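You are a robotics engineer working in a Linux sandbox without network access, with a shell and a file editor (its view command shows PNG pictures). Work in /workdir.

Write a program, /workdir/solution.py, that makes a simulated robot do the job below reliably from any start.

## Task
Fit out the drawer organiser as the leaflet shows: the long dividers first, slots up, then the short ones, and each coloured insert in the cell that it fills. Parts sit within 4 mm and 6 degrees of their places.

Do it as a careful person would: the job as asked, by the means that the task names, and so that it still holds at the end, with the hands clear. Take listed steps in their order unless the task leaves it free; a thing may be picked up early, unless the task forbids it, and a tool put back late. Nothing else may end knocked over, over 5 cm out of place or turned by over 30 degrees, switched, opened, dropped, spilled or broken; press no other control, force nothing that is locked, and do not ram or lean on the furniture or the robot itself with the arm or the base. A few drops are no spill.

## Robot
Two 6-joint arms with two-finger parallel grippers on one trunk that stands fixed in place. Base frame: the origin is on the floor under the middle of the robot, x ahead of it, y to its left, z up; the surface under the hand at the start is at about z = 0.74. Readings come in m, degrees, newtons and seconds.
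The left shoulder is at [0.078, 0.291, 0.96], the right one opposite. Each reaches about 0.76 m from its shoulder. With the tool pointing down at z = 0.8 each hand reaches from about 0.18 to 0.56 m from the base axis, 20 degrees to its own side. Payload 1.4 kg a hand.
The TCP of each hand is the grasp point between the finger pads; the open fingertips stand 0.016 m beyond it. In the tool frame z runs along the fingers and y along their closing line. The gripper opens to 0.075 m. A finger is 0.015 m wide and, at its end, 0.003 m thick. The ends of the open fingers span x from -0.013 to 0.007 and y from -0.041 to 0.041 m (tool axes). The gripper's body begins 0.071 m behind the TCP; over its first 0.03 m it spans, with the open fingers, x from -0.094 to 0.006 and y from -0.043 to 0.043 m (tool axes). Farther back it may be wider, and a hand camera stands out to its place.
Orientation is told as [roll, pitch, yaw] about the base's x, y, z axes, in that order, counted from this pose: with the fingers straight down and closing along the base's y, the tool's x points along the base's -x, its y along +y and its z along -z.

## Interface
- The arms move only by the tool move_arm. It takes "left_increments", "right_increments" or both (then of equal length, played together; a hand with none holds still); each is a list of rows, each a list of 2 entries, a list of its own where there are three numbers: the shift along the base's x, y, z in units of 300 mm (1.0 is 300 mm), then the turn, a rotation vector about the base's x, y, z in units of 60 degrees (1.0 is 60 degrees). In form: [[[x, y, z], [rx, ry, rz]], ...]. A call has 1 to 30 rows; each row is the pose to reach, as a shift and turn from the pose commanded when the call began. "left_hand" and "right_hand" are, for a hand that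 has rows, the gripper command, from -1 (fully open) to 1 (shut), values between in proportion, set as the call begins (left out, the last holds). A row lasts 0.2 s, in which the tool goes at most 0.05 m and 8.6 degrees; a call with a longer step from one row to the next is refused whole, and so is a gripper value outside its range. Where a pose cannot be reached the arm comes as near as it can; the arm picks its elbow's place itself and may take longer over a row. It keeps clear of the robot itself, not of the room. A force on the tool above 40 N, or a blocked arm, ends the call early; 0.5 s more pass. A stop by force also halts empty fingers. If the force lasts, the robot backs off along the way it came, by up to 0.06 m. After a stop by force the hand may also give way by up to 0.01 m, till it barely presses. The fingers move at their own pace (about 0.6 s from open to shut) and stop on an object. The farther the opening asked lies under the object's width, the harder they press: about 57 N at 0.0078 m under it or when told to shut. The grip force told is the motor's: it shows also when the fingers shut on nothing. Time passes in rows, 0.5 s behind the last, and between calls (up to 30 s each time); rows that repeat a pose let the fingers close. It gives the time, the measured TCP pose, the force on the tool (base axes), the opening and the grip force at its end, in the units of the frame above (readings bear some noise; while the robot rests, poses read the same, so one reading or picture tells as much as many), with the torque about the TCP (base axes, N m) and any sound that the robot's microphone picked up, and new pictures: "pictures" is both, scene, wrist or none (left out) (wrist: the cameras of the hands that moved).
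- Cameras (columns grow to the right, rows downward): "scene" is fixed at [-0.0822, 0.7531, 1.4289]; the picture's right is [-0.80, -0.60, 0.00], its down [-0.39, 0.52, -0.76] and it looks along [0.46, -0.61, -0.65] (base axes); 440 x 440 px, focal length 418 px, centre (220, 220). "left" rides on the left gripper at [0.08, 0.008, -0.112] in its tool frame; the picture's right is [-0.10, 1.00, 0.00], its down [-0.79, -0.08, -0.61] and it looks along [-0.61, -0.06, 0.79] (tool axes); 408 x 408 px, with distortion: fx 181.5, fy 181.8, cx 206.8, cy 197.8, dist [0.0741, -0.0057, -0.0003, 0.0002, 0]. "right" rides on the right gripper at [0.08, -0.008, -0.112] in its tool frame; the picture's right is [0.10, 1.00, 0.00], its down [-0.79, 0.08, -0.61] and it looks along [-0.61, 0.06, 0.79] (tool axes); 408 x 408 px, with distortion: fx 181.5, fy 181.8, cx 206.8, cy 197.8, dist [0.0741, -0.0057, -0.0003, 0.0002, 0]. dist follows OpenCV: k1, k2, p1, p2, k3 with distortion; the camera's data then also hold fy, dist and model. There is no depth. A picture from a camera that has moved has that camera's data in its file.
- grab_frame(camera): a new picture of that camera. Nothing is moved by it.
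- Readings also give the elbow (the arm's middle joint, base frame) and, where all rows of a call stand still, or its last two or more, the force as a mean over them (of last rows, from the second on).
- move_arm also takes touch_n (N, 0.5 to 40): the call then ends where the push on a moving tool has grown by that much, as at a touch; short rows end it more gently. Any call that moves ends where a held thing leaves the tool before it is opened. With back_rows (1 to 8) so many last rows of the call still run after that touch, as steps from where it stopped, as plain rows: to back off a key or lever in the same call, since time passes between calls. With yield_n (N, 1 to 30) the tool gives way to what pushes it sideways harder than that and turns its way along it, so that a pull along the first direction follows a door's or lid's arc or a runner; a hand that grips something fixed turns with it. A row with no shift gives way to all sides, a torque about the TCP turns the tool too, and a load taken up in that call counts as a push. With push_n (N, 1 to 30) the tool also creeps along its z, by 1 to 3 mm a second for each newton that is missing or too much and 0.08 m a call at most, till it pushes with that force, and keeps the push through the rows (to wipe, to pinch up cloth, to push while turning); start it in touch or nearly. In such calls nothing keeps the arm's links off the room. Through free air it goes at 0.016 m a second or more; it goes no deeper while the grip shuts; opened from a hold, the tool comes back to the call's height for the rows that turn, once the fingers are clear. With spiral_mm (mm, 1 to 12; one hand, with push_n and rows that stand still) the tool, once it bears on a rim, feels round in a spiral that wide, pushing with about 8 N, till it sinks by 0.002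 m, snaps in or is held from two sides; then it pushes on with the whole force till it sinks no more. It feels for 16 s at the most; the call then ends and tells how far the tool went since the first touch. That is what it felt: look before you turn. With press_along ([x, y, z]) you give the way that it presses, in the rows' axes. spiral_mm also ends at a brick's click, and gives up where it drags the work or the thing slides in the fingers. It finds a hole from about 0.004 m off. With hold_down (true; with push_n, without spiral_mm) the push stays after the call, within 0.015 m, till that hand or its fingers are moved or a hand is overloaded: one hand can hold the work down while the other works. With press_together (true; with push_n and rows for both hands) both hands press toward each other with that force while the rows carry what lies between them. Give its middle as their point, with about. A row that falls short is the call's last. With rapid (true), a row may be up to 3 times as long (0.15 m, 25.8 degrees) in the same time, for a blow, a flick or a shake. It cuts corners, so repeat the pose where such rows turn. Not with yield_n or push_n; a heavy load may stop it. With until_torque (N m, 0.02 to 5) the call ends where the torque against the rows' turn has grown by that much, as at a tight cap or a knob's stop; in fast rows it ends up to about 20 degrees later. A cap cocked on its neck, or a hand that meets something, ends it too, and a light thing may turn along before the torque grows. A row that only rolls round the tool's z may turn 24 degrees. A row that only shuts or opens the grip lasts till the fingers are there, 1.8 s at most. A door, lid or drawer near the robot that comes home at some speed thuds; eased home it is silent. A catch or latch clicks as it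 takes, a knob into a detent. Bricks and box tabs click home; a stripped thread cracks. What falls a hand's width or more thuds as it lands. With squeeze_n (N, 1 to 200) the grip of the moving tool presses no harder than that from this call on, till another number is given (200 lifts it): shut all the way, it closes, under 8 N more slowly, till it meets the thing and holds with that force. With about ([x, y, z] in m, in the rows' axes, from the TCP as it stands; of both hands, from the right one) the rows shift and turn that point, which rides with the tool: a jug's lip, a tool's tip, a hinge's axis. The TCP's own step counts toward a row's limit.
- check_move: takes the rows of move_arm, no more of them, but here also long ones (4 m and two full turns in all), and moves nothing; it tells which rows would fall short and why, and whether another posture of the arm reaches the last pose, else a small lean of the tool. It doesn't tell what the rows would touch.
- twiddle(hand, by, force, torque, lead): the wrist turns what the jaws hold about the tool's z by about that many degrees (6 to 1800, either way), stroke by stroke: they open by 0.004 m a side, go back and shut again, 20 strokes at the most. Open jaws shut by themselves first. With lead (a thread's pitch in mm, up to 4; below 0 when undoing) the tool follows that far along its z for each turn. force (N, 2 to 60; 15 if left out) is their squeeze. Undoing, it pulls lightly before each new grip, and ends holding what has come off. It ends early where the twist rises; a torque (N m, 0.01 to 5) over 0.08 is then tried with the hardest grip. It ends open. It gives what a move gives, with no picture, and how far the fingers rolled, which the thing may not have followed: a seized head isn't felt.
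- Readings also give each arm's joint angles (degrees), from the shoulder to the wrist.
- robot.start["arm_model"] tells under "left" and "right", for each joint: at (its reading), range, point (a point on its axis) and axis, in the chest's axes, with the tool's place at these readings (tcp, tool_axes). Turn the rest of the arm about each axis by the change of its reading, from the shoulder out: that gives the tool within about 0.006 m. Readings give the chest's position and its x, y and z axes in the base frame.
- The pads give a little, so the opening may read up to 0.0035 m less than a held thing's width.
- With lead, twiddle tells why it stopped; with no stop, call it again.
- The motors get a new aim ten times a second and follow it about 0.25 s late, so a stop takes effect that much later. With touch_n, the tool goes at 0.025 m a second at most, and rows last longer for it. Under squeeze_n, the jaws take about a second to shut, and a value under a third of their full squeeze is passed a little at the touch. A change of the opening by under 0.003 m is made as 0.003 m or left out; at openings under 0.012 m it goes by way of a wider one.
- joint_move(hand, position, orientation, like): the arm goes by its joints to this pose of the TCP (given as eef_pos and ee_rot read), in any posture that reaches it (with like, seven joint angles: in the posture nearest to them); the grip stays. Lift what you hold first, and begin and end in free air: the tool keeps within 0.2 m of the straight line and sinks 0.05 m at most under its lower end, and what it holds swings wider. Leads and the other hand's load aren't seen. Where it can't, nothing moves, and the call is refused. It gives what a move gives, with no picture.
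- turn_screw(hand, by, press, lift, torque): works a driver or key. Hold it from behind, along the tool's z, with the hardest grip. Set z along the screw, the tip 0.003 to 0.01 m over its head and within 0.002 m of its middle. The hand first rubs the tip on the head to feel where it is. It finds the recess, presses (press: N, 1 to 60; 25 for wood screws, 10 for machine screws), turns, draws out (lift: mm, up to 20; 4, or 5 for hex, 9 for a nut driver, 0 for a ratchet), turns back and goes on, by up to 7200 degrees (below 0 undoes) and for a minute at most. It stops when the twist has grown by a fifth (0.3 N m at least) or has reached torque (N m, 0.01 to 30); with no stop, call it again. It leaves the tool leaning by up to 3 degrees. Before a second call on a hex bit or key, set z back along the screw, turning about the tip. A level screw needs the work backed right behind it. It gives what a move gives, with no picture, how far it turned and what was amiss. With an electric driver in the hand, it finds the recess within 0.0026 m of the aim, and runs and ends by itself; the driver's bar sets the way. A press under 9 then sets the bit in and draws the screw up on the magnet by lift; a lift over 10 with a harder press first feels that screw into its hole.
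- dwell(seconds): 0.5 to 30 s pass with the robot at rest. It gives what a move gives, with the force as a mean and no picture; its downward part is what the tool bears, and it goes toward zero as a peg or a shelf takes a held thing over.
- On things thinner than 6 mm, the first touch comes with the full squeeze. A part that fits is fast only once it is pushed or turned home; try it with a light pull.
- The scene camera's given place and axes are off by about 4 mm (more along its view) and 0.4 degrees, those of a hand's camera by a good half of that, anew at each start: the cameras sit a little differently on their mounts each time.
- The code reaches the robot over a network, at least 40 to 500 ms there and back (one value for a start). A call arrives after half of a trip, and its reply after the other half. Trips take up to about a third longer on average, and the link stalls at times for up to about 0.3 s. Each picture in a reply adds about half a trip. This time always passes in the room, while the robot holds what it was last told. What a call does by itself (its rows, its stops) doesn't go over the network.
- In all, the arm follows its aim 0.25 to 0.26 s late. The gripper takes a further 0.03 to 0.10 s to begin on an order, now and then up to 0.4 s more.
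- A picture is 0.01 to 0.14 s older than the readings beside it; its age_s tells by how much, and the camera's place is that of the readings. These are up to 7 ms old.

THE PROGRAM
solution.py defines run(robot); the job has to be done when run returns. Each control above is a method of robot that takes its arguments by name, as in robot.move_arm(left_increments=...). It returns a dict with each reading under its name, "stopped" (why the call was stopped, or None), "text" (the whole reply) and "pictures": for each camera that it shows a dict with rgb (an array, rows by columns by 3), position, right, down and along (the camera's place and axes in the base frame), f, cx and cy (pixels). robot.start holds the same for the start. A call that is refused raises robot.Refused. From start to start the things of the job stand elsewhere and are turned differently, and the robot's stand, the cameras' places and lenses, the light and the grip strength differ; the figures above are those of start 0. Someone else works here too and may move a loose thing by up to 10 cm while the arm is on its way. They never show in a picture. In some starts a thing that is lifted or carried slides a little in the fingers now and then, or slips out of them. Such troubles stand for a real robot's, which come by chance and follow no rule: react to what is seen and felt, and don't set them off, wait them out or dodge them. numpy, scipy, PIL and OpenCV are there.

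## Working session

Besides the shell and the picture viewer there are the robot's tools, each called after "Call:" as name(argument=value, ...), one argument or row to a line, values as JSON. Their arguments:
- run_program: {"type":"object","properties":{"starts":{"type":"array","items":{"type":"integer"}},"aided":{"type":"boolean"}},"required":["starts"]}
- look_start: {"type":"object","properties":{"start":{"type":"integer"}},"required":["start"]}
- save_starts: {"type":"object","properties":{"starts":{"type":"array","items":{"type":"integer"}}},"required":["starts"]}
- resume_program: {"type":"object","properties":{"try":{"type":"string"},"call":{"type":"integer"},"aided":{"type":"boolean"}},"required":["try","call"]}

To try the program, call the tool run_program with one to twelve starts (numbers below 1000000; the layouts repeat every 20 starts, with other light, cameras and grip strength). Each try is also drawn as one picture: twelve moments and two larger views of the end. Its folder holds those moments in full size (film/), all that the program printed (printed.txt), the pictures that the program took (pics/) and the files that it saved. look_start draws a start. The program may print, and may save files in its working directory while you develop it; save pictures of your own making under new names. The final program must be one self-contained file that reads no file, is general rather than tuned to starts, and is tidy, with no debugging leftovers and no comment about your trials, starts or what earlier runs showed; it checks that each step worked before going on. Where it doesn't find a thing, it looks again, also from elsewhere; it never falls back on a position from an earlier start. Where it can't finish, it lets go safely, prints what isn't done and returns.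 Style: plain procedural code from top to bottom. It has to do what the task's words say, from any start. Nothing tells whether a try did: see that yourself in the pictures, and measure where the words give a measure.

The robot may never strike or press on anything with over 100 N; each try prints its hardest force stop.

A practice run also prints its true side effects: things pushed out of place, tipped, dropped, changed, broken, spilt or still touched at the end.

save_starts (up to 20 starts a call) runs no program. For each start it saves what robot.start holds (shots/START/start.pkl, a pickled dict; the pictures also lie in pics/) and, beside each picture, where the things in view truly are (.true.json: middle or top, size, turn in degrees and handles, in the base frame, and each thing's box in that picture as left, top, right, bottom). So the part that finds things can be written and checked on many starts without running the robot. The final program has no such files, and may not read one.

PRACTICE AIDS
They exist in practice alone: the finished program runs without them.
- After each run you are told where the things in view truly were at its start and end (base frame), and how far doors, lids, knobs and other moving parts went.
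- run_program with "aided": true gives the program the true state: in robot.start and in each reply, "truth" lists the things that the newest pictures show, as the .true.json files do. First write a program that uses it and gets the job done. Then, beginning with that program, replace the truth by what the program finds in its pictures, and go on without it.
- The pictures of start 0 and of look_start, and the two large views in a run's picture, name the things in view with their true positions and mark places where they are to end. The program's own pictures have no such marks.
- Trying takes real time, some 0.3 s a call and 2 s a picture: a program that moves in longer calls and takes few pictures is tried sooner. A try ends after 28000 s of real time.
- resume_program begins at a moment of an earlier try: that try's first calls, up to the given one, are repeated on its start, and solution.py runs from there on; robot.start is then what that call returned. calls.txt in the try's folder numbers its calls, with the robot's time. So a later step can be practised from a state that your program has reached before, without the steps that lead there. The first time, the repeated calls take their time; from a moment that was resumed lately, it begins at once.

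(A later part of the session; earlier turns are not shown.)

```bash
cd /workdir && wc -l src/*.py && cat src/a_base.py src/b_shapes.py src/c_state.py
```

```text
   226 src/a_base.py
   143 src/b_shapes.py
   148 src/c_state.py
   219 src/d_vision.py
   133 src/e_body.py
   176 src/f_motion.py
   241 src/g_find.py
   135 src/gg_hunt.py
   244 src/h_plan.py
   395 src/i_work.py
  2060 total
"""Fit out the drawer organiser: long dividers, short dividers, then the coloured inserts.

The hand cameras see everything. Edge models of the parts are matched to each picture, and one
Kalman filter keeps the poses of the parts, the grips and the errors of both arms up to date.
Lengths are in metres, angles in degrees, poses are 4 x 4 matrices in the base frame.
"""
from types import SimpleNamespace

import cv2
import numpy as np
from scipy.ndimage import gaussian_filter1d, maximum_filter1d
from scipy.optimize import linear_sum_assignment
from scipy.spatial.transform import Rotation

HANDS = ("left", "right")
OTHER = {"left": "right", "right": "left"}
SIDE = {"left": 1, "right": -1}
TABLE = 0.74


class Trouble(Exception):
    """A step did not work."""


# ---------------------------------------------------------------- poses

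def shift(x=0.0, y=0.0, z=0.0):
    x, y, z = np.broadcast_arrays(x, y, z)
    pose = np.tile(np.eye(4), x.shape + (1, 1))
    pose[..., 0, 3], pose[..., 1, 3], pose[..., 2, 3] = x, y, z
    return pose


def turn(axis, degrees):
    angle = np.radians(degrees)
    i, j = {"x": (1, 2), "y": (2, 0), "z": (0, 1)}[axis]
    pose = np.tile(np.eye(4), np.shape(angle) + (1, 1))
    pose[..., i, i] = pose[..., j, j] = np.cos(angle)
    pose[..., j, i] = np.sin(angle)
    pose[..., i, j] = -np.sin(angle)
    return pose


def invert(pose):
    back = np.array(pose)
    back[..., :3, :3] = np.swapaxes(pose[..., :3, :3], -1, -2)
    back[..., :3, 3:] = -back[..., :3, :3] @ pose[..., :3, 3:]
    return back


def from_twist(twist):
    """The pose for a shift and a rotation vector (radians)."""
    twist = np.asarray(twist, float)
    pose = shift(twist[..., 0], twist[..., 1], twist[..., 2])
    matrices = Rotation.from_rotvec(twist[..., 3:].reshape(-1, 3)).as_matrix()
    pose[..., :3, :3] = matrices.reshape(twist.shape[:-1] + (3, 3))
    return pose


def to_twist(pose):
    vectors = Rotation.from_matrix(pose[..., :3, :3].reshape(-1, 3, 3)).as_rotvec()
    return np.concatenate([pose[..., :3, 3], vectors.reshape(pose.shape[:-2] + (3,))], -1)


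def carry(pose, points):
    return np.asarray(points) @ np.swapaxes(pose[..., :3, :3], -1, -2) + pose[..., None, :3, 3]


def heading(pose):
    return np.degrees(np.arctan2(pose[..., 1, 0], pose[..., 0, 0]))


def lean(pose):
    return np.degrees(np.arccos(np.clip(pose[..., 2, 2], -1, 1)))


def length(vectors):
    return np.linalg.norm(vectors, axis=-1)


def spread(mm, degrees):
    """Standard deviations of a twist."""
    return np.r_[np.broadcast_to(mm, 3) / 1000, np.radians(np.broadcast_to(degrees, 3))]


# ---------------------------------------------------------------- the arms

DOWN = turn("y", 180)
LOWEST = np.array([-148, -88, 20, -88, 2, -118])
HIGHEST = np.array([173, 118, 175, 88, 178, 118])
STRAIGHT_ELBOW, BENT_WRIST = 34, 84
HOME = np.array([0, 2, 105, 62, 90, 0])
UPPER_ARM, FOREARM, FOREARM_ANGLE = 0.264, 0.25224, 13.761
LINK_MASSES = ((1, 1.47), (2, 0.98), (3, 0.47), (4, 0.4), (5, 0.7))
DEAD_BAND = np.array([0.13, 0.65, 0.42, 0.45, 0.35, 0.24])
BACKLASH = np.array([0.16, 0.03, 0.03, 0.04, 0.07, 0.06])
LEADS = np.outer((-1, 1), DEAD_BAND + BACKLASH)
STILL = 0.08

# What is unknown about an arm: zero of each joint, shift and tilt of its foot, seat of its camera,
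# sag of four joints for each N m, and what is left over in each joint at the present posture.
ZERO, FOOT, SEAT, SAG, REST = slice(0, 6), slice(6, 11), slice(11, 17), slice(17, 21), slice(21, 27)
ARM_GUESS = np.r_[0, 0.4, 0.2, np.zeros(7), -1.05, np.zeros(6), 0.04, 0.01, 0.38, 0.8, np.zeros(6)]
ARM_SPREAD = np.r_[0.6, 0.6, 0.6, 2.8, 1.8, 2.8, [0.0015] * 3, 0.25, 0.45,
                   spread([1.7, 1.7, 3.5], 0.2), 0.03, 0.06, 0.15, 0.2, [0.07] * 6]
MID_REACH = np.array([0, 30, 80, 68, 90, 0])


def shoulder(hand):
    return np.array([0.06, 0.3 * SIDE[hand], 0.96])


def links(hand, q):
    """The frames at the six joints and at the TCP."""
    side = SIDE[hand]
    frames = [shift(*shoulder(hand)) @ turn("z", -side * q[..., 0])]
    frames.append(frames[-1] @ shift(0.02) @ turn("y", q[..., 1]))
    frames.append(frames[-1] @ shift(z=UPPER_ARM) @ turn("y", q[..., 2] - 90))
    frames.append(frames[-1] @ shift(0.245, 0, 0.06) @ turn("y", q[..., 3] - 90))
    frames.append(frames[-1] @ shift(z=-0.074) @ turn("x", side * (q[..., 4] - 90)))
    frames.append(frames[-1] @ turn("z", side * q[..., 5]))
    frames.append(frames[-1] @ shift(-0.044, 0, -0.1663) @ DOWN)
    return frames


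def tool_pose(hand, q):
    return links(hand, q)[-1]


def joints_for(hand, pose):
    """Joint angles for tool poses; NaN where they are too far away."""
    side = SIDE[hand]
    wrist = pose[..., :3, 3] - 0.044 * pose[..., :3, 0] - 0.1663 * pose[..., :3, 2] - shoulder(hand)
    bearing = np.degrees(np.arctan2(wrist[..., 1], wrist[..., 0]))
    local = turn("z", -bearing) @ pose
    pitch = np.arctan2(-local[..., 0, 2], -local[..., 2, 2])
    out = length(wrist[..., :2]) - 0.02 + 0.074 * np.sin(pitch)
    up = wrist[..., 2] + 0.074 * np.cos(pitch)
    span = np.hypot(out, up)
    with np.errstate(invalid="ignore"):
        inner = np.arccos((UPPER_ARM ** 2 + span ** 2 - FOREARM ** 2) / (2 * UPPER_ARM * span))
        elbow = np.arccos((UPPER_ARM ** 2 + FOREARM ** 2 - span ** 2) / (2 * UPPER_ARM * FOREARM))
    q2 = 90 - np.degrees(np.arctan2(up, out) + inner)
    q3 = 180 + FOREARM_ANGLE - np.degrees(elbow)
    left_over = turn("y", -np.degrees(pitch)) @ local @ DOWN
    q5 = np.degrees(np.arctan2(-left_over[..., 1, 2], left_over[..., 2, 2]))
    q6 = np.degrees(np.arctan2(-left_over[..., 0, 1], left_over[..., 0, 0]))
    return np.stack([-side * bearing, q2, q3, np.degrees(pitch) - q2 - q3 + 180, 90 + side * q5, side * q6], -1)


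def room_in_joints(q):
    """How many degrees the joint nearest to its end has left."""
    return np.nan_to_num(np.minimum(q - LOWEST, HIGHEST - q).min(-1), nan=-90.0)


def gravity_torques(hand, q):
    """The weight's torque on the second to fifth joint."""
    frames = links(hand, q)
    at = [frame[..., :3, 3] for frame in frames]
    centres = {j: (at[j] + at[j + 1]) / 2 for j in (1, 2, 3)}
    centres[4], centres[5] = at[4], at[5] - 0.07 * frames[5][..., :3, 2]
    torques = []
    for j in range(1, 5):
        axis = frames[j][..., :3, 1] if j < 4 else SIDE[hand] * frames[j][..., :3, 0]
        moment = sum(mass * (centres[k] - at[j]) for k, mass in LINK_MASSES if k >= j)
        torques.append((np.cross(moment, [0, 0, -9.81]) * axis).sum(-1))
    return np.stack(torques, -1)


def joint_errors(hand, q, errors):
    total = errors[..., ZERO] + errors[..., REST] + 0 * q
    total[..., 1:5] += errors[..., SAG] * gravity_torques(hand, q)
    return total


def ease(hand, q, errors):
    """Like the room in the joints, by the read and the true angles, and short of a straight elbow or a much bent wrist."""
    both = np.array([q, q + joint_errors(hand, q, errors)])
    return np.fmin(room_in_joints(both), np.minimum(both[..., 2] - STRAIGHT_ELBOW, BENT_WRIST - both[..., 3])).min(0)


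def foot_error(hand, errors):
    foot = np.moveaxis(errors[..., FOOT], -1, 0)
    at = shift(*shoulder(hand))
    return at @ shift(*foot[:3]) @ turn("x", foot[3]) @ turn("y", foot[4]) @ invert(at)


def true_pose(hand, q, errors):
    """Where the tool truly is when the motors stand at q."""
    return foot_error(hand, errors) @ tool_pose(hand, q + joint_errors(hand, q, errors))


def arm_prior(hand):
    """The mean and the covariance of an arm's errors; at mid-reach they turn the tool, but hardly shift it."""
    ties = np.eye(len(ARM_GUESS))
    shifts = (true_pose(hand, MID_REACH, 1e-5 * ties) - tool_pose(hand, MID_REACH))[:, :3, 3].T / 1e-5
    shifts[:, REST] = shifts[:, FOOT][:, :3] = 0
    ties[FOOT][:3] -= shifts
    return ties @ ARM_GUESS, ties @ np.diag(ARM_SPREAD ** 2) @ ties.T


def motors_for(hand, pose, errors):
    """Where the motors have to stand for the tool to be truly at this pose."""
    q = joints_for(hand, invert(foot_error(hand, errors)) @ pose)
    return q - joint_errors(hand, q, errors)


def reading_pose(reply, hand):
    pose = shift(*reply[hand + "_eef_pos"])
    pose[:3, :3] = Rotation.from_euler("xyz", reply[hand + "_ee_rot"], degrees=True).as_matrix()
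    return pose @ DOWN


def joints_of(reply, hand):
    """The pose is read more finely than the joints; near a straight elbow the joints' own readings are better."""
    told, q = np.delete(reply[hand + "_joint angles"], 2), joints_for(hand, reading_pose(reply, hand))
    return q if np.abs(q - told).max() < 0.25 else told


def picture_pose(picture):
    pose = shift(*picture["position"])
    u, _, v = np.linalg.svd(np.array([picture["right"], picture["down"], picture["along"]]).T)
    pose[:3, :3] = u @ v
    return pose


# ---------------------------------------------------------------- the parts (sizes in mm)

CASE = dict(outer=(165, 120), inner=(155, 110), top=58, floor=8, feet=1.7, groove=3.35, mouth=5.3, lead=5, depth=4)
SHORT_PLACES = (-100, -29, 56)
LONG_PLACES = (-56, 19)
DIVIDER = dict(long=158, short=113, height=25, thickness=3, slot=3.35, mouth=5.3, lead=5, bottom=0, corner=2)
RACK = dict(half=(165, 120), top=9, clip_in=28, clip_length=10, clip_gap=4, clip_width=6, clip_top=25)
RACK_ROWS = (("long", 96), ("long", 48), ("short", 0), ("short", -48), ("short", -96))
INSERT = dict(height=34, wall=2.6, round=4, foot=3)
INSERTS = {"red": ((24.5, 42.5), (-129, 66)), "blue": ((31, 24), (-64.5, -84.5)),
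           "yellow": ((38, 33), (13.5, -18.5)), "green": ((46.5, 24), (107, -84.5))}
CORNERS = np.array([(-1, -1), (1, -1), (1, 1), (-1, 1)])


def make_shape(edges, boxes, hull, colour):
    """Weighted points along the edges, the boxes that hide them, and fewer boxes to keep clear of.

    A rounded edge is given by the axis of its rounding and by the bulge from there to its crest.
    """
    bulges = np.array([edge[3] if len(edge) > 3 else (0, 0, 0) for edge in edges]) / 1000
    ends = np.array([edge[:2] for edge in edges], float) / 1000
    along = ends[:, 1] - ends[:, 0]
    counts = np.maximum(1, np.round(length(along) / 0.004)).astype(int)
    index = np.repeat(np.arange(len(edges)), counts)
    part = np.concatenate([(np.arange(n) + 0.5) / n for n in counts])
    boxes, hull = (np.sort(np.array(pairs, float), 1) / 1000 for pairs in (boxes, hull))
    bounds = np.array([boxes[:, 0].min(0), boxes[:, 1].max(0)])
    ticks = [np.linspace(low + 0.003, high - 0.003, 1 + round((high - low) / 0.025)) for low, high in bounds.T]
    return SimpleNamespace(points=ends[index, 0] + part[:, None] * along[index], edge=index, colour=colour,
                           tangents=(along / length(along)[:, None])[index], boxes=boxes, hull=hull, bounds=bounds,
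                           weights=np.array([edge[2] for edge in edges])[index], bulges=bulges[index],
                           skin=np.stack(np.meshgrid(*ticks), -1).reshape(-1, 3))


def outline(half, z, weight, trim=0):
    """The four sides of a level rectangle."""
    edges = []
    for a, b in zip(CORNERS, np.roll(CORNERS, -1, 0)):
        cut = trim * (b - a) / 2
        edges.append(((*(a * half + cut), z), (*(b * half - cut), z), weight))
    return edges


def uprights(half, low, high, weight):
    return [((*corner, low), (*corner, high), weight) for corner in CORNERS * half]


def case_shape():
    c = SimpleNamespace(**CASE)
    edges = (outline(c.outer, c.top, 1) + outline(c.outer, c.feet, 0.5) + uprights(c.outer, c.feet, c.top, 1)
             + uprights(c.inner, c.floor, c.top, 0.3))
    boxes = [((-c.outer[0], -c.outer[1], c.feet), (*c.outer, c.floor))]
    hull = list(boxes)
    for axis, grooves in ((0, SHORT_PLACES), (1, LONG_PLACES)):
        face, back, neck = c.inner[1 - axis], c.outer[1 - axis], c.top - c.lead
        for side in (-1, 1):
            def at(along, across, z):
                return (along, side * across, z) if axis == 0 else (side * across, along, z)
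            boxes.append((at(-c.outer[axis], face + c.depth, c.feet), at(c.outer[axis], back, c.top)))
            hull.append((at(-c.outer[axis], face, c.feet), at(c.outer[axis], back, c.top)))
            stops = (-c.inner[axis], *grooves, c.inner[axis])
            for a, b in zip(stops, stops[1:]):
                narrow = (a + c.groove * (a in grooves), b - c.groove * (b in grooves))
                wide = (a + c.mouth * (a in grooves), b - c.mouth * (b in grooves))
                boxes.append((at(narrow[0], face, c.feet), at(narrow[1], back, neck)))
                boxes.append((at(wide[0], face, c.feet), at(wide[1], back, c.top)))
                edges.append((at(wide[0], face, c.top), at(wide[1], face, c.top), 0.7))
                edges.append((at(narrow[0], face, c.floor), at(narrow[1], face, c.floor), 0.2))
            for middle in grooves:
                for lip in (-1, 1):
                    flank, mouth = middle + lip * c.groove, middle + lip * c.mouth
                    edges.append((at(flank, face, c.floor), at(flank, face, neck), 0.8))
                    edges.append((at(flank, face + c.depth, c.floor), at(flank, face + c.depth, neck), 0.3))
                    edges.append((at(mouth, face, c.top), at(mouth, face + c.depth, c.top), 0.3))
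    return make_shape(edges, boxes, hull, "wood")


def divider_shape(kind):
    d = SimpleNamespace(**DIVIDER)
    half, top = DIVIDER[kind], d.height
    slots, up = (SHORT_PLACES, 1) if kind == "long" else (LONG_PLACES, -1)
    path = [(half - d.corner, top), (half, top - d.corner), (half, d.corner - top), (half - d.corner, -top)]
    path += [(-x, z) for x, z in path[::-1]]
    for middle in slots:
        flank = [(d.mouth, top), (d.slot, top - d.lead), (d.slot, d.bottom)]
        path += [(middle - x, z) for x, z in flank] + [(middle + x, z) for x, z in flank[::-1]]
    edges = []
    for (xa, za), (xb, zb) in zip(path, path[1:] + path[:1]):
        weight = 1 if np.hypot(xb - xa, zb - za) > 10 else 0.3
        edges += [((xa, y, up * za), (xb, y, up * zb), weight) for y in (-d.thickness, d.thickness)]
        edges.append(((xa, -d.thickness, up * za), (xa, d.thickness, up * za), 0.3))
    boxes = [((-half, -d.thickness, up * (d.corner - top)), (half, d.thickness, up * d.bottom)),
             ((d.corner - half, -d.thickness, -up * top), (half - d.corner, d.thickness, up * d.bottom))]
    stops = (-half, *slots, half)
    for a, b in zip(stops, stops[1:]):
        for in_slot, at_end, z in ((d.slot, 0, top - d.lead), (d.mouth, d.corner, top)):
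            boxes.append(((a + (in_slot if a in slots else at_end), -d.thickness, 0),
                          (b - (in_slot if b in slots else at_end), d.thickness, up * z)))
    return make_shape(edges, boxes, [((-half, -d.thickness, -top), (half, d.thickness, top))], "wood")


def rack_shape():
    r = SimpleNamespace(**RACK)
    edges = outline(r.half, r.top, 1) + outline(r.half, 0, 0.5) + uprights(r.half, 0, r.top, 0.5)
    boxes = [((-r.half[0], -r.half[1], 0), (*r.half, r.top))]
    for kind, y in RACK_ROWS:
        for end, side in CORNERS:
            x = end * (DIVIDER[kind] - r.clip_in)
            boxes.append(((x - r.clip_length, y + side * r.clip_gap, r.top),
                          (x + r.clip_length, y + side * (r.clip_gap + r.clip_width), r.clip_top)))
    return make_shape(edges, boxes, boxes[:1] + [(np.add(low, (0, 0, 4)), np.add(high, (0, 0, 4))) for low, high in boxes[1:]], "wood")


def insert_shape(colour):
    i = SimpleNamespace(**INSERT)
    outer = np.array(INSERTS[colour][0])
    inner, square, waist = outer - i.wall, outer - 0.3 * i.round, i.foot - i.height
    edges = outline(outer, i.height, 1, i.round) + outline(inner, i.height, 1, i.round - 1)
    edges += [(*edge, i.foot * np.array([*way, -1]) / np.sqrt(2))
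              for edge, way in zip(outline(outer - i.foot, waist, 1, 1), ((0, -1), (1, 0), (0, 1), (-1, 0)))]
    edges += [(*edge, i.round * np.array([*way, 0]) / np.sqrt(2))
              for edge, way in zip(uprights(outer - i.round, waist, i.height, 0.7), CORNERS)]
    boxes = [((*(0.6 * i.foot - outer), -i.height), (*(outer - 0.6 * i.foot), waist))]
    for side in (-1, 1):
        boxes.append(((side * inner[0], -square[1], waist), (side * square[0], square[1], i.height)))
        boxes.append(((-square[0], side * inner[1], waist), (square[0], side * square[1], i.height)))
    return make_shape(edges, boxes, boxes, colour)


def corners(part):
    """The four lower corners of a part, then the four upper ones."""
    return np.array([(*corner, z) for z in part.shape.bounds[:, 2] for corner in CORNERS * part.shape.bounds[1, :2]])


def seat_pose(kind, place=None):
    """The pose of a part in the case."""
    if kind == "long":
        return shift(0, place / 1000, (CASE["floor"] + DIVIDER["height"]) / 1000)
    if kind == "short":
        return shift(place / 1000, 0, (CASE["floor"] + DIVIDER["height"]) / 1000) @ turn("z", 90)
    return shift(*np.array([*INSERTS[kind][1], CASE["floor"] + INSERT["height"]]) / 1000)


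# ---------------------------------------------------------------- what is known

TABLE_TOP = ((0.1, -1.0, 0.5), (1.2, 1.0, TABLE))
SLAB = ((-0.2, -0.46, 0.79), (0.164, 0.46, 0.91))
LEAFLET = ((0, -0.26, 0), (0.2, 0.26, 0.33))
MAST = ((-0.07, -0.04, 0.8), (0.02, 0.04, 1.6))
TRUNK = [(np.eye(4), np.array([box])) for box in (SLAB, MAST)]


def new_world(robot):
    size = len(HANDS) * len(ARM_GUESS)
    w = SimpleNamespace(robot=robot, things=[], arms={}, tables={}, dragged=np.zeros(3), area=None, troubles=0,
                        mean=np.zeros(size), cov=np.zeros((size, size)), random=np.random.default_rng(0),
                        furniture=[(np.eye(4), np.array([TABLE_TOP]))] + TRUNK)
    for i, hand in enumerate(HANDS):
        pose = reading_pose(robot.start, hand)
        q = joints_for(hand, pose)
        w.arms[hand] = SimpleNamespace(
            q=q, slack=np.zeros(6), aim=q.copy(), leads=LEADS.copy(), visited=[], shunned=np.zeros((0, 6)),
            opening=robot.start[hand + "_opening"], lens=robot.start["pictures"][hand],
            mount=invert(pose) @ picture_pose(robot.start["pictures"][hand]),
            slot=slice(i * len(ARM_GUESS), (i + 1) * len(ARM_GUESS)))
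    forget_arms(w)
    w.case, w.rack = add_thing(w, "case", case_shape()), add_thing(w, "rack", rack_shape())
    w.dividers = [add_thing(w, kind, divider_shape(kind)) for kind, _ in RACK_ROWS]
    w.inserts = [add_thing(w, colour, insert_shape(colour)) for colour in INSERTS]
    w.kinds = {kind: [part for part in w.things if part.name == kind] for kind in ("long", "short", *INSERTS)}
    w.seats = [SimpleNamespace(kind=kind, stage=kind, tries=0, goals=[seat_pose(kind, place)])
               for kind, places in (("long", LONG_PLACES), ("short", SHORT_PLACES)) for place in places]
    w.seats += [SimpleNamespace(kind=colour, stage="inserts", tries=0, goals=seat_pose(colour) @ turn("z", [0, 180]))
                for colour in INSERTS]
    for divider, (_, y) in zip(w.dividers, RACK_ROWS):
        pose = shift(0, y / 1000, (RACK["top"] + DIVIDER["height"]) / 1000)
        put(w, divider, pose, doubt_about(spread([1, 0.5, 0.1], [1, 0.05, 0.2])), w.rack)
    return w


def add_thing(w, name, shape):
    """A thing's pose counts from its parent: the base (None), a hand or another thing."""
    thing = SimpleNamespace(name=name, shape=shape, pose=None, parent=None, last=None, origin=None, votes=0,
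                            slot=slice(len(w.mean), len(w.mean) + 6))
    w.mean = np.r_[w.mean, np.zeros(6)]
    w.cov = np.pad(w.cov, (0, 6))
    w.things.append(thing)
    return thing


def doubt_about(deviations, frame=np.eye(4)):
    """The covariance of a thing's twist, for deviations along and about the axes of a frame on it."""
    slopes = to_twist(frame @ from_twist(1e-5 * np.eye(6)) @ invert(frame)).T / 1e-5
    return slopes @ np.diag(deviations ** 2) @ slopes.T


def put(w, thing, pose, doubt, parent=None):
    """Forget what was known of a thing's pose."""
    thing.pose, thing.parent = pose, parent
    w.mean[thing.slot] = 0
    w.cov[thing.slot] = w.cov[:, thing.slot] = 0
    w.cov[thing.slot, thing.slot] = doubt


def forget(w, thing):
    """The thing is lost; it will be sought around its last place."""
    if is_found(thing):
        thing.last = pose_of(w, thing)
    put(w, thing, None, 0)


def forget_arms(w):
    for hand, arm in w.arms.items():
        w.cov[arm.slot] = w.cov[:, arm.slot] = 0
        w.mean[arm.slot], w.cov[arm.slot, arm.slot] = arm_prior(hand)


def loosen(w, thing, doubt):
    w.cov[thing.slot, thing.slot] += doubt


def pose_of(w, what, state=None):
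    """The best guess for a thing or for a hand's tool, or the poses for a stack of states."""
    state = w.mean if state is None else state
    if what is None:
        return np.eye(4)
    if isinstance(what, str):
        arm = w.arms[what]
        return true_pose(what, arm.q + arm.slack, state[..., arm.slot])
    return pose_of(w, what.parent, state) @ what.pose @ from_twist(state[..., what.slot])


def camera_pose(w, hand, state=None):
    state = w.mean if state is None else state
    arm = w.arms[hand]
    return pose_of(w, hand, state) @ arm.mount @ from_twist(state[..., arm.slot][..., SEAT])


def is_held(thing):
    return isinstance(thing.parent, str)


def is_found(thing):
    return thing.pose is not None and (thing.parent is None or is_held(thing) or is_found(thing.parent))


def within(w, thing, frame):
    return invert(pose_of(w, frame)) @ pose_of(w, thing)


def hand_down(w, thing, parent, doubt):
    """The thing stays where it is, but from now on it goes with another parent."""
    put(w, thing, within(w, thing, parent), doubt, parent)


def children(w, parent):
    return [thing for thing in w.things if thing.parent is parent or is_held(thing) and thing.parent == parent]


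def note_joints(w, hand, q):
    """The arm has moved: the part of its error that no model explains is drawn anew."""
    arm = w.arms[hand]
    keep = 0.45 * np.exp(-np.abs(q - arm.q).max() / 30)
    arm.q, arm.slack = q, -BACKLASH * np.tanh((arm.aim - q) / 0.15)
    rest = np.arange(len(w.mean))[arm.slot][REST]
    w.mean[rest] *= keep
    w.cov[rest] *= keep
    w.cov[:, rest] *= keep
    w.cov[rest, rest] += (1 - keep ** 2) * ARM_SPREAD[REST] ** 2


def sight(w, hand, thing):
    """The thing's pose from a camera, and how that pose turns on each number of the state."""
    states = w.mean + np.vstack([np.zeros(len(w.mean)), 1e-5 * np.eye(len(w.mean))])
    poses = invert(camera_pose(w, hand, states)) @ pose_of(w, thing, states)
    return poses[0], to_twist(invert(poses[0]) @ poses[1:]).T / 1e-5


def learn(w, view, thing, match):
    """One iterated Kalman update with a thing's pose as a camera saw it."""
    before = w.mean.copy()
    for _ in range(3):
        pose, slopes = sight(w, view.hand, thing)
        step = to_twist(invert(pose) @ match.pose) + slopes @ (w.mean - before)
        gain = w.cov @ slopes.T @ np.linalg.inv(np.eye(6) + match.information @ slopes @ w.cov @ slopes.T)
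        w.mean = before + gain @ (match.information @ step + match.pull)
    w.cov -= gain @ match.information @ slopes @ w.cov
    w.cov = (w.cov + w.cov.T) / 2
    view.camera = camera_pose(w, view.hand)
```

```bash
cd /workdir && cat src/d_vision.py src/e_body.py
```

```text
# ---------------------------------------------------------------- pictures

FINGER = np.array([(0.008, -0.001, 0.018), (0.008, 0.004, 0.018), (-0.014, 0.004, 0.018), (-0.014, -0.001, 0.018),
                   (0.007, 0.028, -0.066), (0.007, -0.001, -0.066), (-0.06, -0.001, -0.066), (-0.06, 0.028, -0.066)])
PALM = np.array([(x, y, z) for x in (0.008, -0.094) for y in (-0.055, 0.055) for z in (-0.064, -0.105)])


def ramp(value, low, high):
    return np.clip((value - low) / (high - low), 0, 1)


def project(lens, points):
    """Pixels for points in the camera's frame."""
    flat = points[..., :2] / np.maximum(points[..., 2:], 1e-3)
    k1, k2, p1, p2 = lens["dist"][:4]
    x, y = flat[..., 0], flat[..., 1]
    r2 = np.minimum(x * x + y * y, 6)
    gain = 1 + k1 * r2 + k2 * r2 * r2
    return np.stack([(x * gain + 2 * p1 * x * y + p2 * (r2 + 2 * x * x)) * lens["f"] + lens["cx"] - 0.5,
                     (y * gain + 2 * p2 * x * y + p1 * (r2 + 2 * y * y)) * lens["fy"] + lens["cy"] - 0.5], -1)


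def pick_pixels(image, pixels, mode=cv2.INTER_LINEAR):
    """The image at a two-dimensional array of pixels; zero outside."""
    pixels = np.clip(pixels, -50, 1000).astype(np.float32)
    return cv2.remap(image, pixels[..., 0], pixels[..., 1], mode)


def free_pixels(w, hand, opening):
    """One where the camera is not looking at its own gripper."""
    arm = w.arms[hand]
    free = np.ones(arm.lens["rgb"].shape[:2], np.float32)
    finger = FINGER + [0, opening / 2, 0]
    for part in (finger, finger * [1, -1, 1], PALM):
        pixels = project(arm.lens, carry(invert(arm.mount), part))
        cv2.fillConvexPoly(free, cv2.convexHull(np.round(pixels).astype(np.int32)), 0)
    free[int(0.72 * len(free)):] = 0
    free[0] = free[:, 0] = free[:, -1] = 0
    return cv2.erode(free, np.ones((5, 5)))


def make_view(w, hand, picture):
    """Balance a picture on the grey of the gripper and sort its pixels by colour."""
    rgb = picture["rgb"].astype(np.float32)
    grey = rgb[350:400, 180:240].mean((0, 1))
    rgb *= grey.mean() / grey
    soft = np.log(cv2.GaussianBlur(rgb, (0, 0), 0.8) + 8)
    warm, deep = soft[..., 0] - soft[..., 1], soft[..., 1] - soft[..., 2]
    colours = {"red": ramp(warm - 0.5 * deep, 0.35, 0.6), "green": ramp(-warm + 0.5 * deep, 0.25, 0.45) * ramp(-warm, 0.05, 0.2),
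               "blue": ramp(-deep, 0.15, 0.35), "yellow": ramp(deep - 2 * warm, 0.3, 0.55) * ramp(-warm, 0.1, -0.02)}
    plastic = np.maximum.reduce(list(colours.values()))
    glaring = picture["rgb"][..., 0] > 250
    colours["wood"] = ramp(warm + deep, 0.16, 0.3) * np.maximum(ramp(warm, 0.02, 0.08), glaring) * (1 - plastic)
    return SimpleNamespace(hand=hand, lens=picture, rgb=cv2.GaussianBlur(rgb, (0, 0), 0.5), colours=colours,
                           free=free_pixels(w, hand, w.arms[hand].opening), camera=camera_pose(w, hand),
                           other_arm=standing_balls(w, OTHER[hand]))


def first_hit(origin, rays, shape):
    """How far each ray goes till it meets the shape (all in the shape's frame)."""
    def entries(boxes, directions):
        steps = (boxes[None] - origin) / np.where(directions == 0, 1e-9, directions)[:, None, None]
        near, far = steps.min(2).max(2), steps.max(2).min(2)
        return np.where((near < far) & (far > 0), near, np.inf).min(1)
    distance = entries(shape.bounds[None], rays)
    close = np.isfinite(distance)
    distance[close] = entries(shape.boxes, rays[close])
    return distance


def nearest_hit(solids, rays):
    """How far each ray from the camera goes till it meets one of these posed shapes."""
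    return np.min([first_hit(invert(at)[:3, 3], rays @ at[:3, :3], shape) for at, shape in solids], 0)


def hidden(points, centres, radii):
    """Which points lie behind a ball, all in the camera's frame."""
    distance = length(points)[..., None]
    ahead = points / distance @ np.swapaxes(centres, -1, -2)
    return ((length(centres)[..., None, :] ** 2 - ahead ** 2 < radii ** 2) & (ahead > 0) & (ahead - radii < distance)).any(-1)


def visible_edges(w, view, group, pose):
    """The edge points of a group of things that the camera can see, with the group's first at this pose."""
    back = invert(pose_of(w, group[0]))
    frames = [back @ pose_of(w, thing) for thing in group]
    points = np.vstack([carry(frame, thing.shape.points) for frame, thing in zip(frames, group)])
    tangents = np.vstack([thing.shape.tangents @ frame[:3, :3].T for frame, thing in zip(frames, group)])
    weights = np.concatenate([thing.shape.weights for thing in group])
    edge = np.concatenate([thing.shape.edge + 200 * i for i, thing in enumerate(group)])
    bulges = np.vstack([thing.shape.bulges @ frame[:3, :3].T for frame, thing in zip(frames, group)])
    across = np.cross(points - invert(pose)[:3, 3], tangents)
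    across *= (length(bulges) * np.sign((across * bulges).sum(1)) / (length(across) + 1e-12))[:, None]
    points += np.where(((across * bulges).sum(1) > 0.68 * length(bulges) ** 2)[:, None], across, bulges)
    seen = carry(pose, points)
    pixels = project(view.lens, seen)
    keep = np.flatnonzero((seen[:, 2] > 0.03) & (pick_pixels(view.free, pixels[None])[0] > 0.99))
    distance = length(seen)
    rays = seen / distance[:, None]

    own = [(pose @ frame, thing.shape) for frame, thing in zip(frames, group)]
    others = [(invert(view.camera) @ pose_of(w, thing), thing.shape) for thing in w.things
              if is_found(thing) and not any(thing is member for member in group)]

    keep = keep[nearest_hit(own + others, rays[keep]) > distance[keep] - 0.0015]
    keep = keep[~hidden(seen[keep], carry(invert(view.camera), view.other_arm[0]), view.other_arm[1])]

    along = project(view.lens, carry(pose, points[keep] + 1e-4 * tangents[keep])) - pixels[keep]
    normals = along[:, ::-1] * [1, -1] / (length(along)[:, None] + 1e-12)
    sideways = np.cross(rays[keep], tangents[keep] @ pose[:3, :3].T)
    sideways *= (np.sign(((project(view.lens, seen[keep] + 1e-4 * sideways) - pixels[keep]) * normals).sum(1))
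                 / (length(sideways) + 1e-12))[:, None]
    beside = np.stack([nearest_hit(own, rays[keep] + side * 0.008 * sideways) for side in (-1, 1)], 1)
    faint = (beside.max(1) < distance[keep] + 0.012) & (group[0].name in INSERTS)
    return SimpleNamespace(points=points[keep], normals=normals, edge=edge[keep], solid=np.isfinite(beside),
                           weights=weights[keep] * np.minimum(1, length(along) * 20) * np.where(faint, 0.25, 1),
                           colour=np.array([thing.shape.colour for thing in group])[edge[keep] // 200])


def edge_slopes(view, edges, pose):
    """Where the edge points lie in the picture, and how far a twist of the thing moves them across their edges."""
    pixels = project(view.lens, carry(pose @ from_twist(np.vstack([np.zeros(6), 1e-5 * np.eye(6)])), edges.points))
    return pixels[0], ((pixels[1:] - pixels[0]) * edges.normals).sum(-1).T / 1e-5


def edge_profiles(view, edges, pixels, reach):
    """Across each edge point, in half pixels: the contrast, and how well an edge there would suit the model."""
    offsets = np.arange(-2 * reach - 4, 2 * reach + 5) / 2
    line = pixels[:, None] + offsets[None, :, None] * edges.normals[:, None]
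    along = (edges.normals[:, ::-1] * [1, -1])[:, None]
    rgb = sum(pick_pixels(view.rgb, line + step * along, cv2.INTER_CUBIC) for step in (-1, 0, 1)) / 3
    contrast = length(rgb[:, 2:] - rgb[:, :-2])
    light = rgb[:, 2:-2].mean(2) + 40
    contrast, peak = contrast[:, 1:-1], (contrast[:, 1:-1] >= contrast[:, :-2]) & (contrast[:, 1:-1] > contrast[:, 2:])
    own = np.zeros(line.shape[:2], np.float32)
    for colour in set(edges.colour):
        own[edges.colour == colour] = pick_pixels(view.colours[colour], line[edges.colour == colour])
    sides = np.stack([own[:, :-6], own[:, 6:]], -1)
    solid = edges.solid[:, None]
    inside = (sides * solid).sum(-1) / np.maximum(solid.sum(-1), 1) + ~solid.any(-1)
    outside = ((1 - sides) * ~solid).sum(-1) / np.maximum((~solid).sum(-1), 1)
    strength = (contrast / light) ** 2
    suit = (peak * strength / (strength + 0.07 ** 2) * (pick_pixels(view.free, line[:, 2:-2]) > 0.99))[:, 1:-1]
    return contrast, suit * np.minimum(1, 0.1 + 1.3 * inside), 1 + outside


def search_twist(w, slopes, scores, reach, centre, cov, prior):
    """The twist that lays most edge points on edges, by drawing ever closer around the best draws."""
    rows = np.arange(len(slopes))
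    for _ in range(7):
        draws = centre + w.random.standard_normal((900, 6)) @ np.linalg.cholesky(cov + 1e-14 * np.eye(6)).T
        offsets = 2 * draws @ slopes.T
        blur = max(1.0, 0.3 * np.median(offsets.std(0)))
        soft = gaussian_filter1d(maximum_filter1d(scores, 2 * int(blur) + 1, axis=1), blur, axis=1)
        index = np.clip(np.round(offsets).astype(int) + 2 * reach + 1, 0, scores.shape[1] - 1)
        total = soft[rows, index].sum(1) - prior(draws)
        best = draws[np.argsort(-total)[:60]]
        centre, cov = best.mean(0), 1.3 * np.cov(best.T) + 0.03 * cov
    return centre


def expect(w, hand, thing):
    """The pose in which a camera should see a thing, and its covariance."""
    pose, slopes = sight(w, hand, thing)
    return pose, slopes @ w.cov @ slopes.T + doubt_about(spread(0.02, 0.005))


def match_edges(w, view, group, start, cov):
    """Lay a group's edges on the picture, near this pose from the camera; None if too little is in view."""
    certainty = np.linalg.inv(cov)
    pose = start

    for scale in (1.3, 0.5):
        edges = visible_edges(w, view, group, pose)
        if edges.weights.sum() < 8:
            return None
        pixels, slopes = edge_slopes(view, edges, pose)
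        doubt = scale * np.percentile(np.sqrt(((slopes @ cov) * slopes).sum(1)), 80)
        if doubt < 0.6:
            break
        reach = int(min(3 * doubt + 3, 45))
        _, suit, bonus = edge_profiles(view, edges, pixels, reach)
        chosen = w.random.permutation(len(pixels))[:500]
        weights = edges.weights[chosen] * min(60, edges.weights.sum()) / edges.weights[chosen].sum()
        gone = to_twist(invert(start) @ pose)
        pose = pose @ from_twist(search_twist(
            w, slopes[chosen], (suit * bonus)[chosen] * weights[:, None], reach, np.zeros(6), scale ** 2 * cov,
            lambda draws: 0.5 * (((draws + gone) @ certainty) * (draws + gone)).sum(1)))

    for width in (1.5, 1.0, 0.8):
        if width >= 1:
            edges = visible_edges(w, view, group, pose)
        if edges.weights.sum() < 8:
            return None
        pixels, slopes = edge_slopes(view, edges, pose)
        contrast, suit, bonus = edge_profiles(view, edges, pixels, 3)
        offsets = (np.arange(suit.shape[1]) - suit.shape[1] // 2) / 2
        rows, best = np.arange(len(suit)), (suit * bonus * np.exp(-0.5 * (offsets / width) ** 2)).argmax(1)
        before, top, after = (contrast[rows, best + k] for k in range(3))
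        found = offsets[best] + np.clip(0.25 * (before - after) / np.minimum(before - 2 * top + after, -1e-6), -0.25, 0.25)
        trust = edges.weights * suit[rows, best]
        on_edge = np.bincount(edges.edge, trust)[edges.edge]
        variance = 0.25 ** 2 + 0.5 * on_edge * (0.15 ** 2 + (0.00012 * length(slopes[:, :3])) ** 2)
        gone, step = to_twist(invert(start) @ pose), np.zeros(6)
        for _ in range(4):
            weights = trust / variance / (1 + ((found - slopes @ step) / (0.5 * width)) ** 2) ** 2
            information = slopes.T @ (slopes * weights[:, None])
            step = np.linalg.solve(information + certainty, slopes.T @ (weights * found) - certainty @ gone)
        pose = pose @ from_twist(step)

    misses = found - slopes @ step
    gone = gone + step
    score = (trust * np.exp(-0.5 * (misses / 0.6) ** 2)).sum()
    return SimpleNamespace(pose=pose, information=information, pull=slopes.T @ (weights * misses), score=score,
                           quality=score / edges.weights.sum(), merit=score - 0.25 * edges.weights.sum(),
                           surprise=gone @ certainty @ gone,
                           edges=edges, misses=misses, trust=trust)


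# ---------------------------------------------------------------- keeping clear

# Balls (x, y, z, radius in mm) that cover a finger, the rest of the hand, and the links behind it.
FINGER_BALLS = np.array([(-8, 2, 11, 5), (2, 2, 11, 5), (-12, 3, -2, 7), (0, 3, -2, 7), (-22, 6, -20, 10), (-4, 6, -20, 10),
                         (-33, 9, -38, 12), (-7, 9, -38, 12), (-47, 13, -56, 15), (-9, 13, -56, 15),
                         (-82, 11, -76, 15)]) / 1000
HAND_BALLS = np.array([(x, y, -88, 22) for x in (-76, -44, -12) for y in (-28, 28)]
                      + [(-44, 0, -120, 38), (-44, 0, -165, 45), (10, 0, -130, 14), (35, 0, -128, 12), (58, 0, -126, 12),
                         (86, 0, -122, 27)]) / 1000
LINK_BALLS = {1: np.array([(0, 0, z, 52) for z in (0, 90, 175)]) / 1000,
              2: np.array([(0, 0, 0, 55), (45, 0, 50, 52), (105, 0, 60, 42), (160, 0, 60, 40), (205, 0, 60, 40),
                           (245, 0, 60, 48)]) / 1000,
              3: np.array([(35, 0, -30, 38), (55, 0, -74, 42)]) / 1000}
HAND_RADII = np.r_[FINGER_BALLS[:, 3], FINGER_BALLS[:, 3], HAND_BALLS[:, 3]]
HAND = slice(0, len(HAND_RADII))
UPPER = slice(HAND.stop, HAND.stop + len(LINK_BALLS[1]))
LINKS = slice(HAND.stop + 1, None)
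BERTH = np.r_[np.zeros(HAND.stop - 1), 0.005, [0.014] * sum(len(balls) for balls in LINK_BALLS.values())]
READY = 0.026


def hand_balls(tools, openings):
    """Centres and radii for a hand at these tool poses."""
    finger = FINGER_BALLS[:, :3] + np.multiply.outer(openings, [0, 0.5, 0])[..., None, :]
    body = np.broadcast_to(HAND_BALLS[:, :3], finger.shape[:-2] + (len(HAND_BALLS), 3))
    return carry(tools, np.concatenate([finger, finger * [1, -1, 1], body], -2)), HAND_RADII


def arm_balls(w, hand, q, openings, truly=True):
    """Centres and radii for an arm whose motors stand at q, truly or as the robot reckons."""
    errors = w.mean[w.arms[hand].slot] * truly
    frames = [foot_error(hand, errors) @ frame for frame in links(hand, q + joint_errors(hand, q, errors))]
    sets = [hand_balls(frames[6], openings)] + [(carry(frames[k], balls[:, :3]), balls[:, 3]) for k, balls in LINK_BALLS.items()]
    return np.concatenate([centres for centres, _ in sets], -2), np.concatenate([radii for _, radii in sets])


def standing_balls(w, hand):
    return arm_balls(w, hand, w.arms[hand].q, w.arms[hand].opening)


def some(balls, which):
    return balls[0][..., which, :], balls[1][which]


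def ball_gap(first, second):
    """The narrowest gap between two sets of balls."""
    (a, a_radii), (b, b_radii) = first, second
    squares = (a * a).sum(-1)[..., :, None] + (b * b).sum(-1)[..., None, :] - 2 * a @ np.swapaxes(b, -1, -2)
    return (np.sqrt(np.maximum(squares, 0)) - a_radii[:, None] - b_radii).min((-1, -2))


def arms_gap(w, hand, q, opening, other_q, other_opening):
    """The gap between the two arms, truly or as the robot reckons; it gives links and cameras a wide berth."""
    true, reckoned = ([arm_balls(w, hand, q, opening, truly), arm_balls(w, OTHER[hand], other_q, other_opening, truly)]
                      for truly in (True, False))
    return np.minimum(ball_gap(*true), ball_gap(*[(centres, radii + BERTH) for centres, radii in reckoned]))


def box_gap(balls, solids):
    """The narrowest gap between balls and solids, each a pose with boxes; no more than 0.05 m is told."""
    centres, radii = balls[0], np.broadcast_to(balls[1], balls[0].shape[:-1])
    gaps = np.full(radii.shape, 0.05)
    for pose, boxes in solids:
        local = (centres - pose[:3, 3]) @ pose[:3, :3]
        near = (np.maximum(boxes[:, 0].min(0) - local, local - boxes[:, 1].max(0)).max(-1) < radii + gaps)
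        beyond = np.maximum(boxes[:, 0] - local[near][:, None], local[near][:, None] - boxes[:, 1])
        distance = length(np.maximum(beyond, 0)) + np.minimum(beyond.max(-1), 0)
        gaps[near] = np.minimum(gaps[near], distance.min(-1) - radii[near])
    return gaps.min(-1)


def arm_gap(balls, solids):
    """How near an arm comes to these solids or to itself."""
    return np.min([box_gap(some(balls, HAND), solids), box_gap(some(balls, LINKS), solids),
                   ball_gap(some(balls, HAND), some(balls, UPPER))], 0)


def things_about(w, but=()):
    """Every thing that has been found, as a solid."""
    return [(pose_of(w, thing), thing.shape.hull) for thing in w.things
            if is_found(thing) and not any(thing is other for other in but)]


def surroundings(w, but=()):
    return w.furniture + things_about(w, but)


def part_balls(part, poses):
    return carry(poses, part.shape.skin), np.full(len(part.shape.skin), 0.003)


def clearance(w, hand, q):
    """How near an arm, with what it holds, comes to anything when its motors stand at q."""
    arm, other, load = w.arms[hand], w.arms[OTHER[hand]], children(w, hand)
    own, solids, other_arm = arm_balls(w, hand, q, arm.opening), surroundings(w, but=load), standing_balls(w, OTHER[hand])
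    gaps = [arm_gap(own, solids), arms_gap(w, hand, q, arm.opening, other.q, other.opening),
            arm_gap(arm_balls(w, hand, q, arm.opening, truly=False), TRUNK)]
    for part in load:
        balls = part_balls(part, true_pose(hand, q, w.mean[arm.slot]) @ within(w, part, hand))
        gaps += [box_gap(balls, solids), ball_gap(balls, other_arm), ball_gap(balls, some(own, UPPER))]
    return np.min(gaps, 0)


def find_path(w, hand, goal, margin=0.025):
    """Joint angles to pass on a clear way to the goal, or None."""
    start = w.arms[hand].q
    at_ends = np.minimum(clearance(w, hand, np.array([start, goal])) - 0.002, margin)

    def is_clear(a, b):
        steps = np.linspace(a, b, 2 + int(np.abs(b - a).max() / 2.5))
        from_ends = np.abs(steps[:, None] - [start, goal]).max(-1)
        needed = np.minimum(margin, (at_ends + 0.0006 * np.maximum(from_ends - 4, 0)).min(1))
        return (clearance(w, hand, steps) >= needed).all()

    if is_clear(start, goal):
        return [goal]
    vias = np.vstack([start + w.random.uniform(0, 1, (300, 1)) * (goal - start) + w.random.normal(0, scale, (300, 6))
                      for scale in (8, 16, 32)] + [HOME + w.random.normal(0, 15, (100, 6))])
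    vias = vias[ease(hand, vias, w.mean[w.arms[hand].slot]) > 2]
    vias = vias[clearance(w, hand, vias) > margin]
    vias = vias[np.argsort(length(vias - start) + length(vias - goal))]
    from_start, to_goal = [], []
    for via in np.vstack([vias[:30], vias[30::6]]):
        if is_clear(start, via):
            from_start.append(via)
            if is_clear(via, goal):
                return [via, goal]
        elif is_clear(via, goal):
            to_goal.append(via)
    pairs = sorted(((a, b) for a in from_start[:12] for b in to_goal[:12]), key=lambda pair: length(pair[0] - pair[1]))
    return next(([a, b, goal] for a, b in pairs if is_clear(a, b)), None)
```

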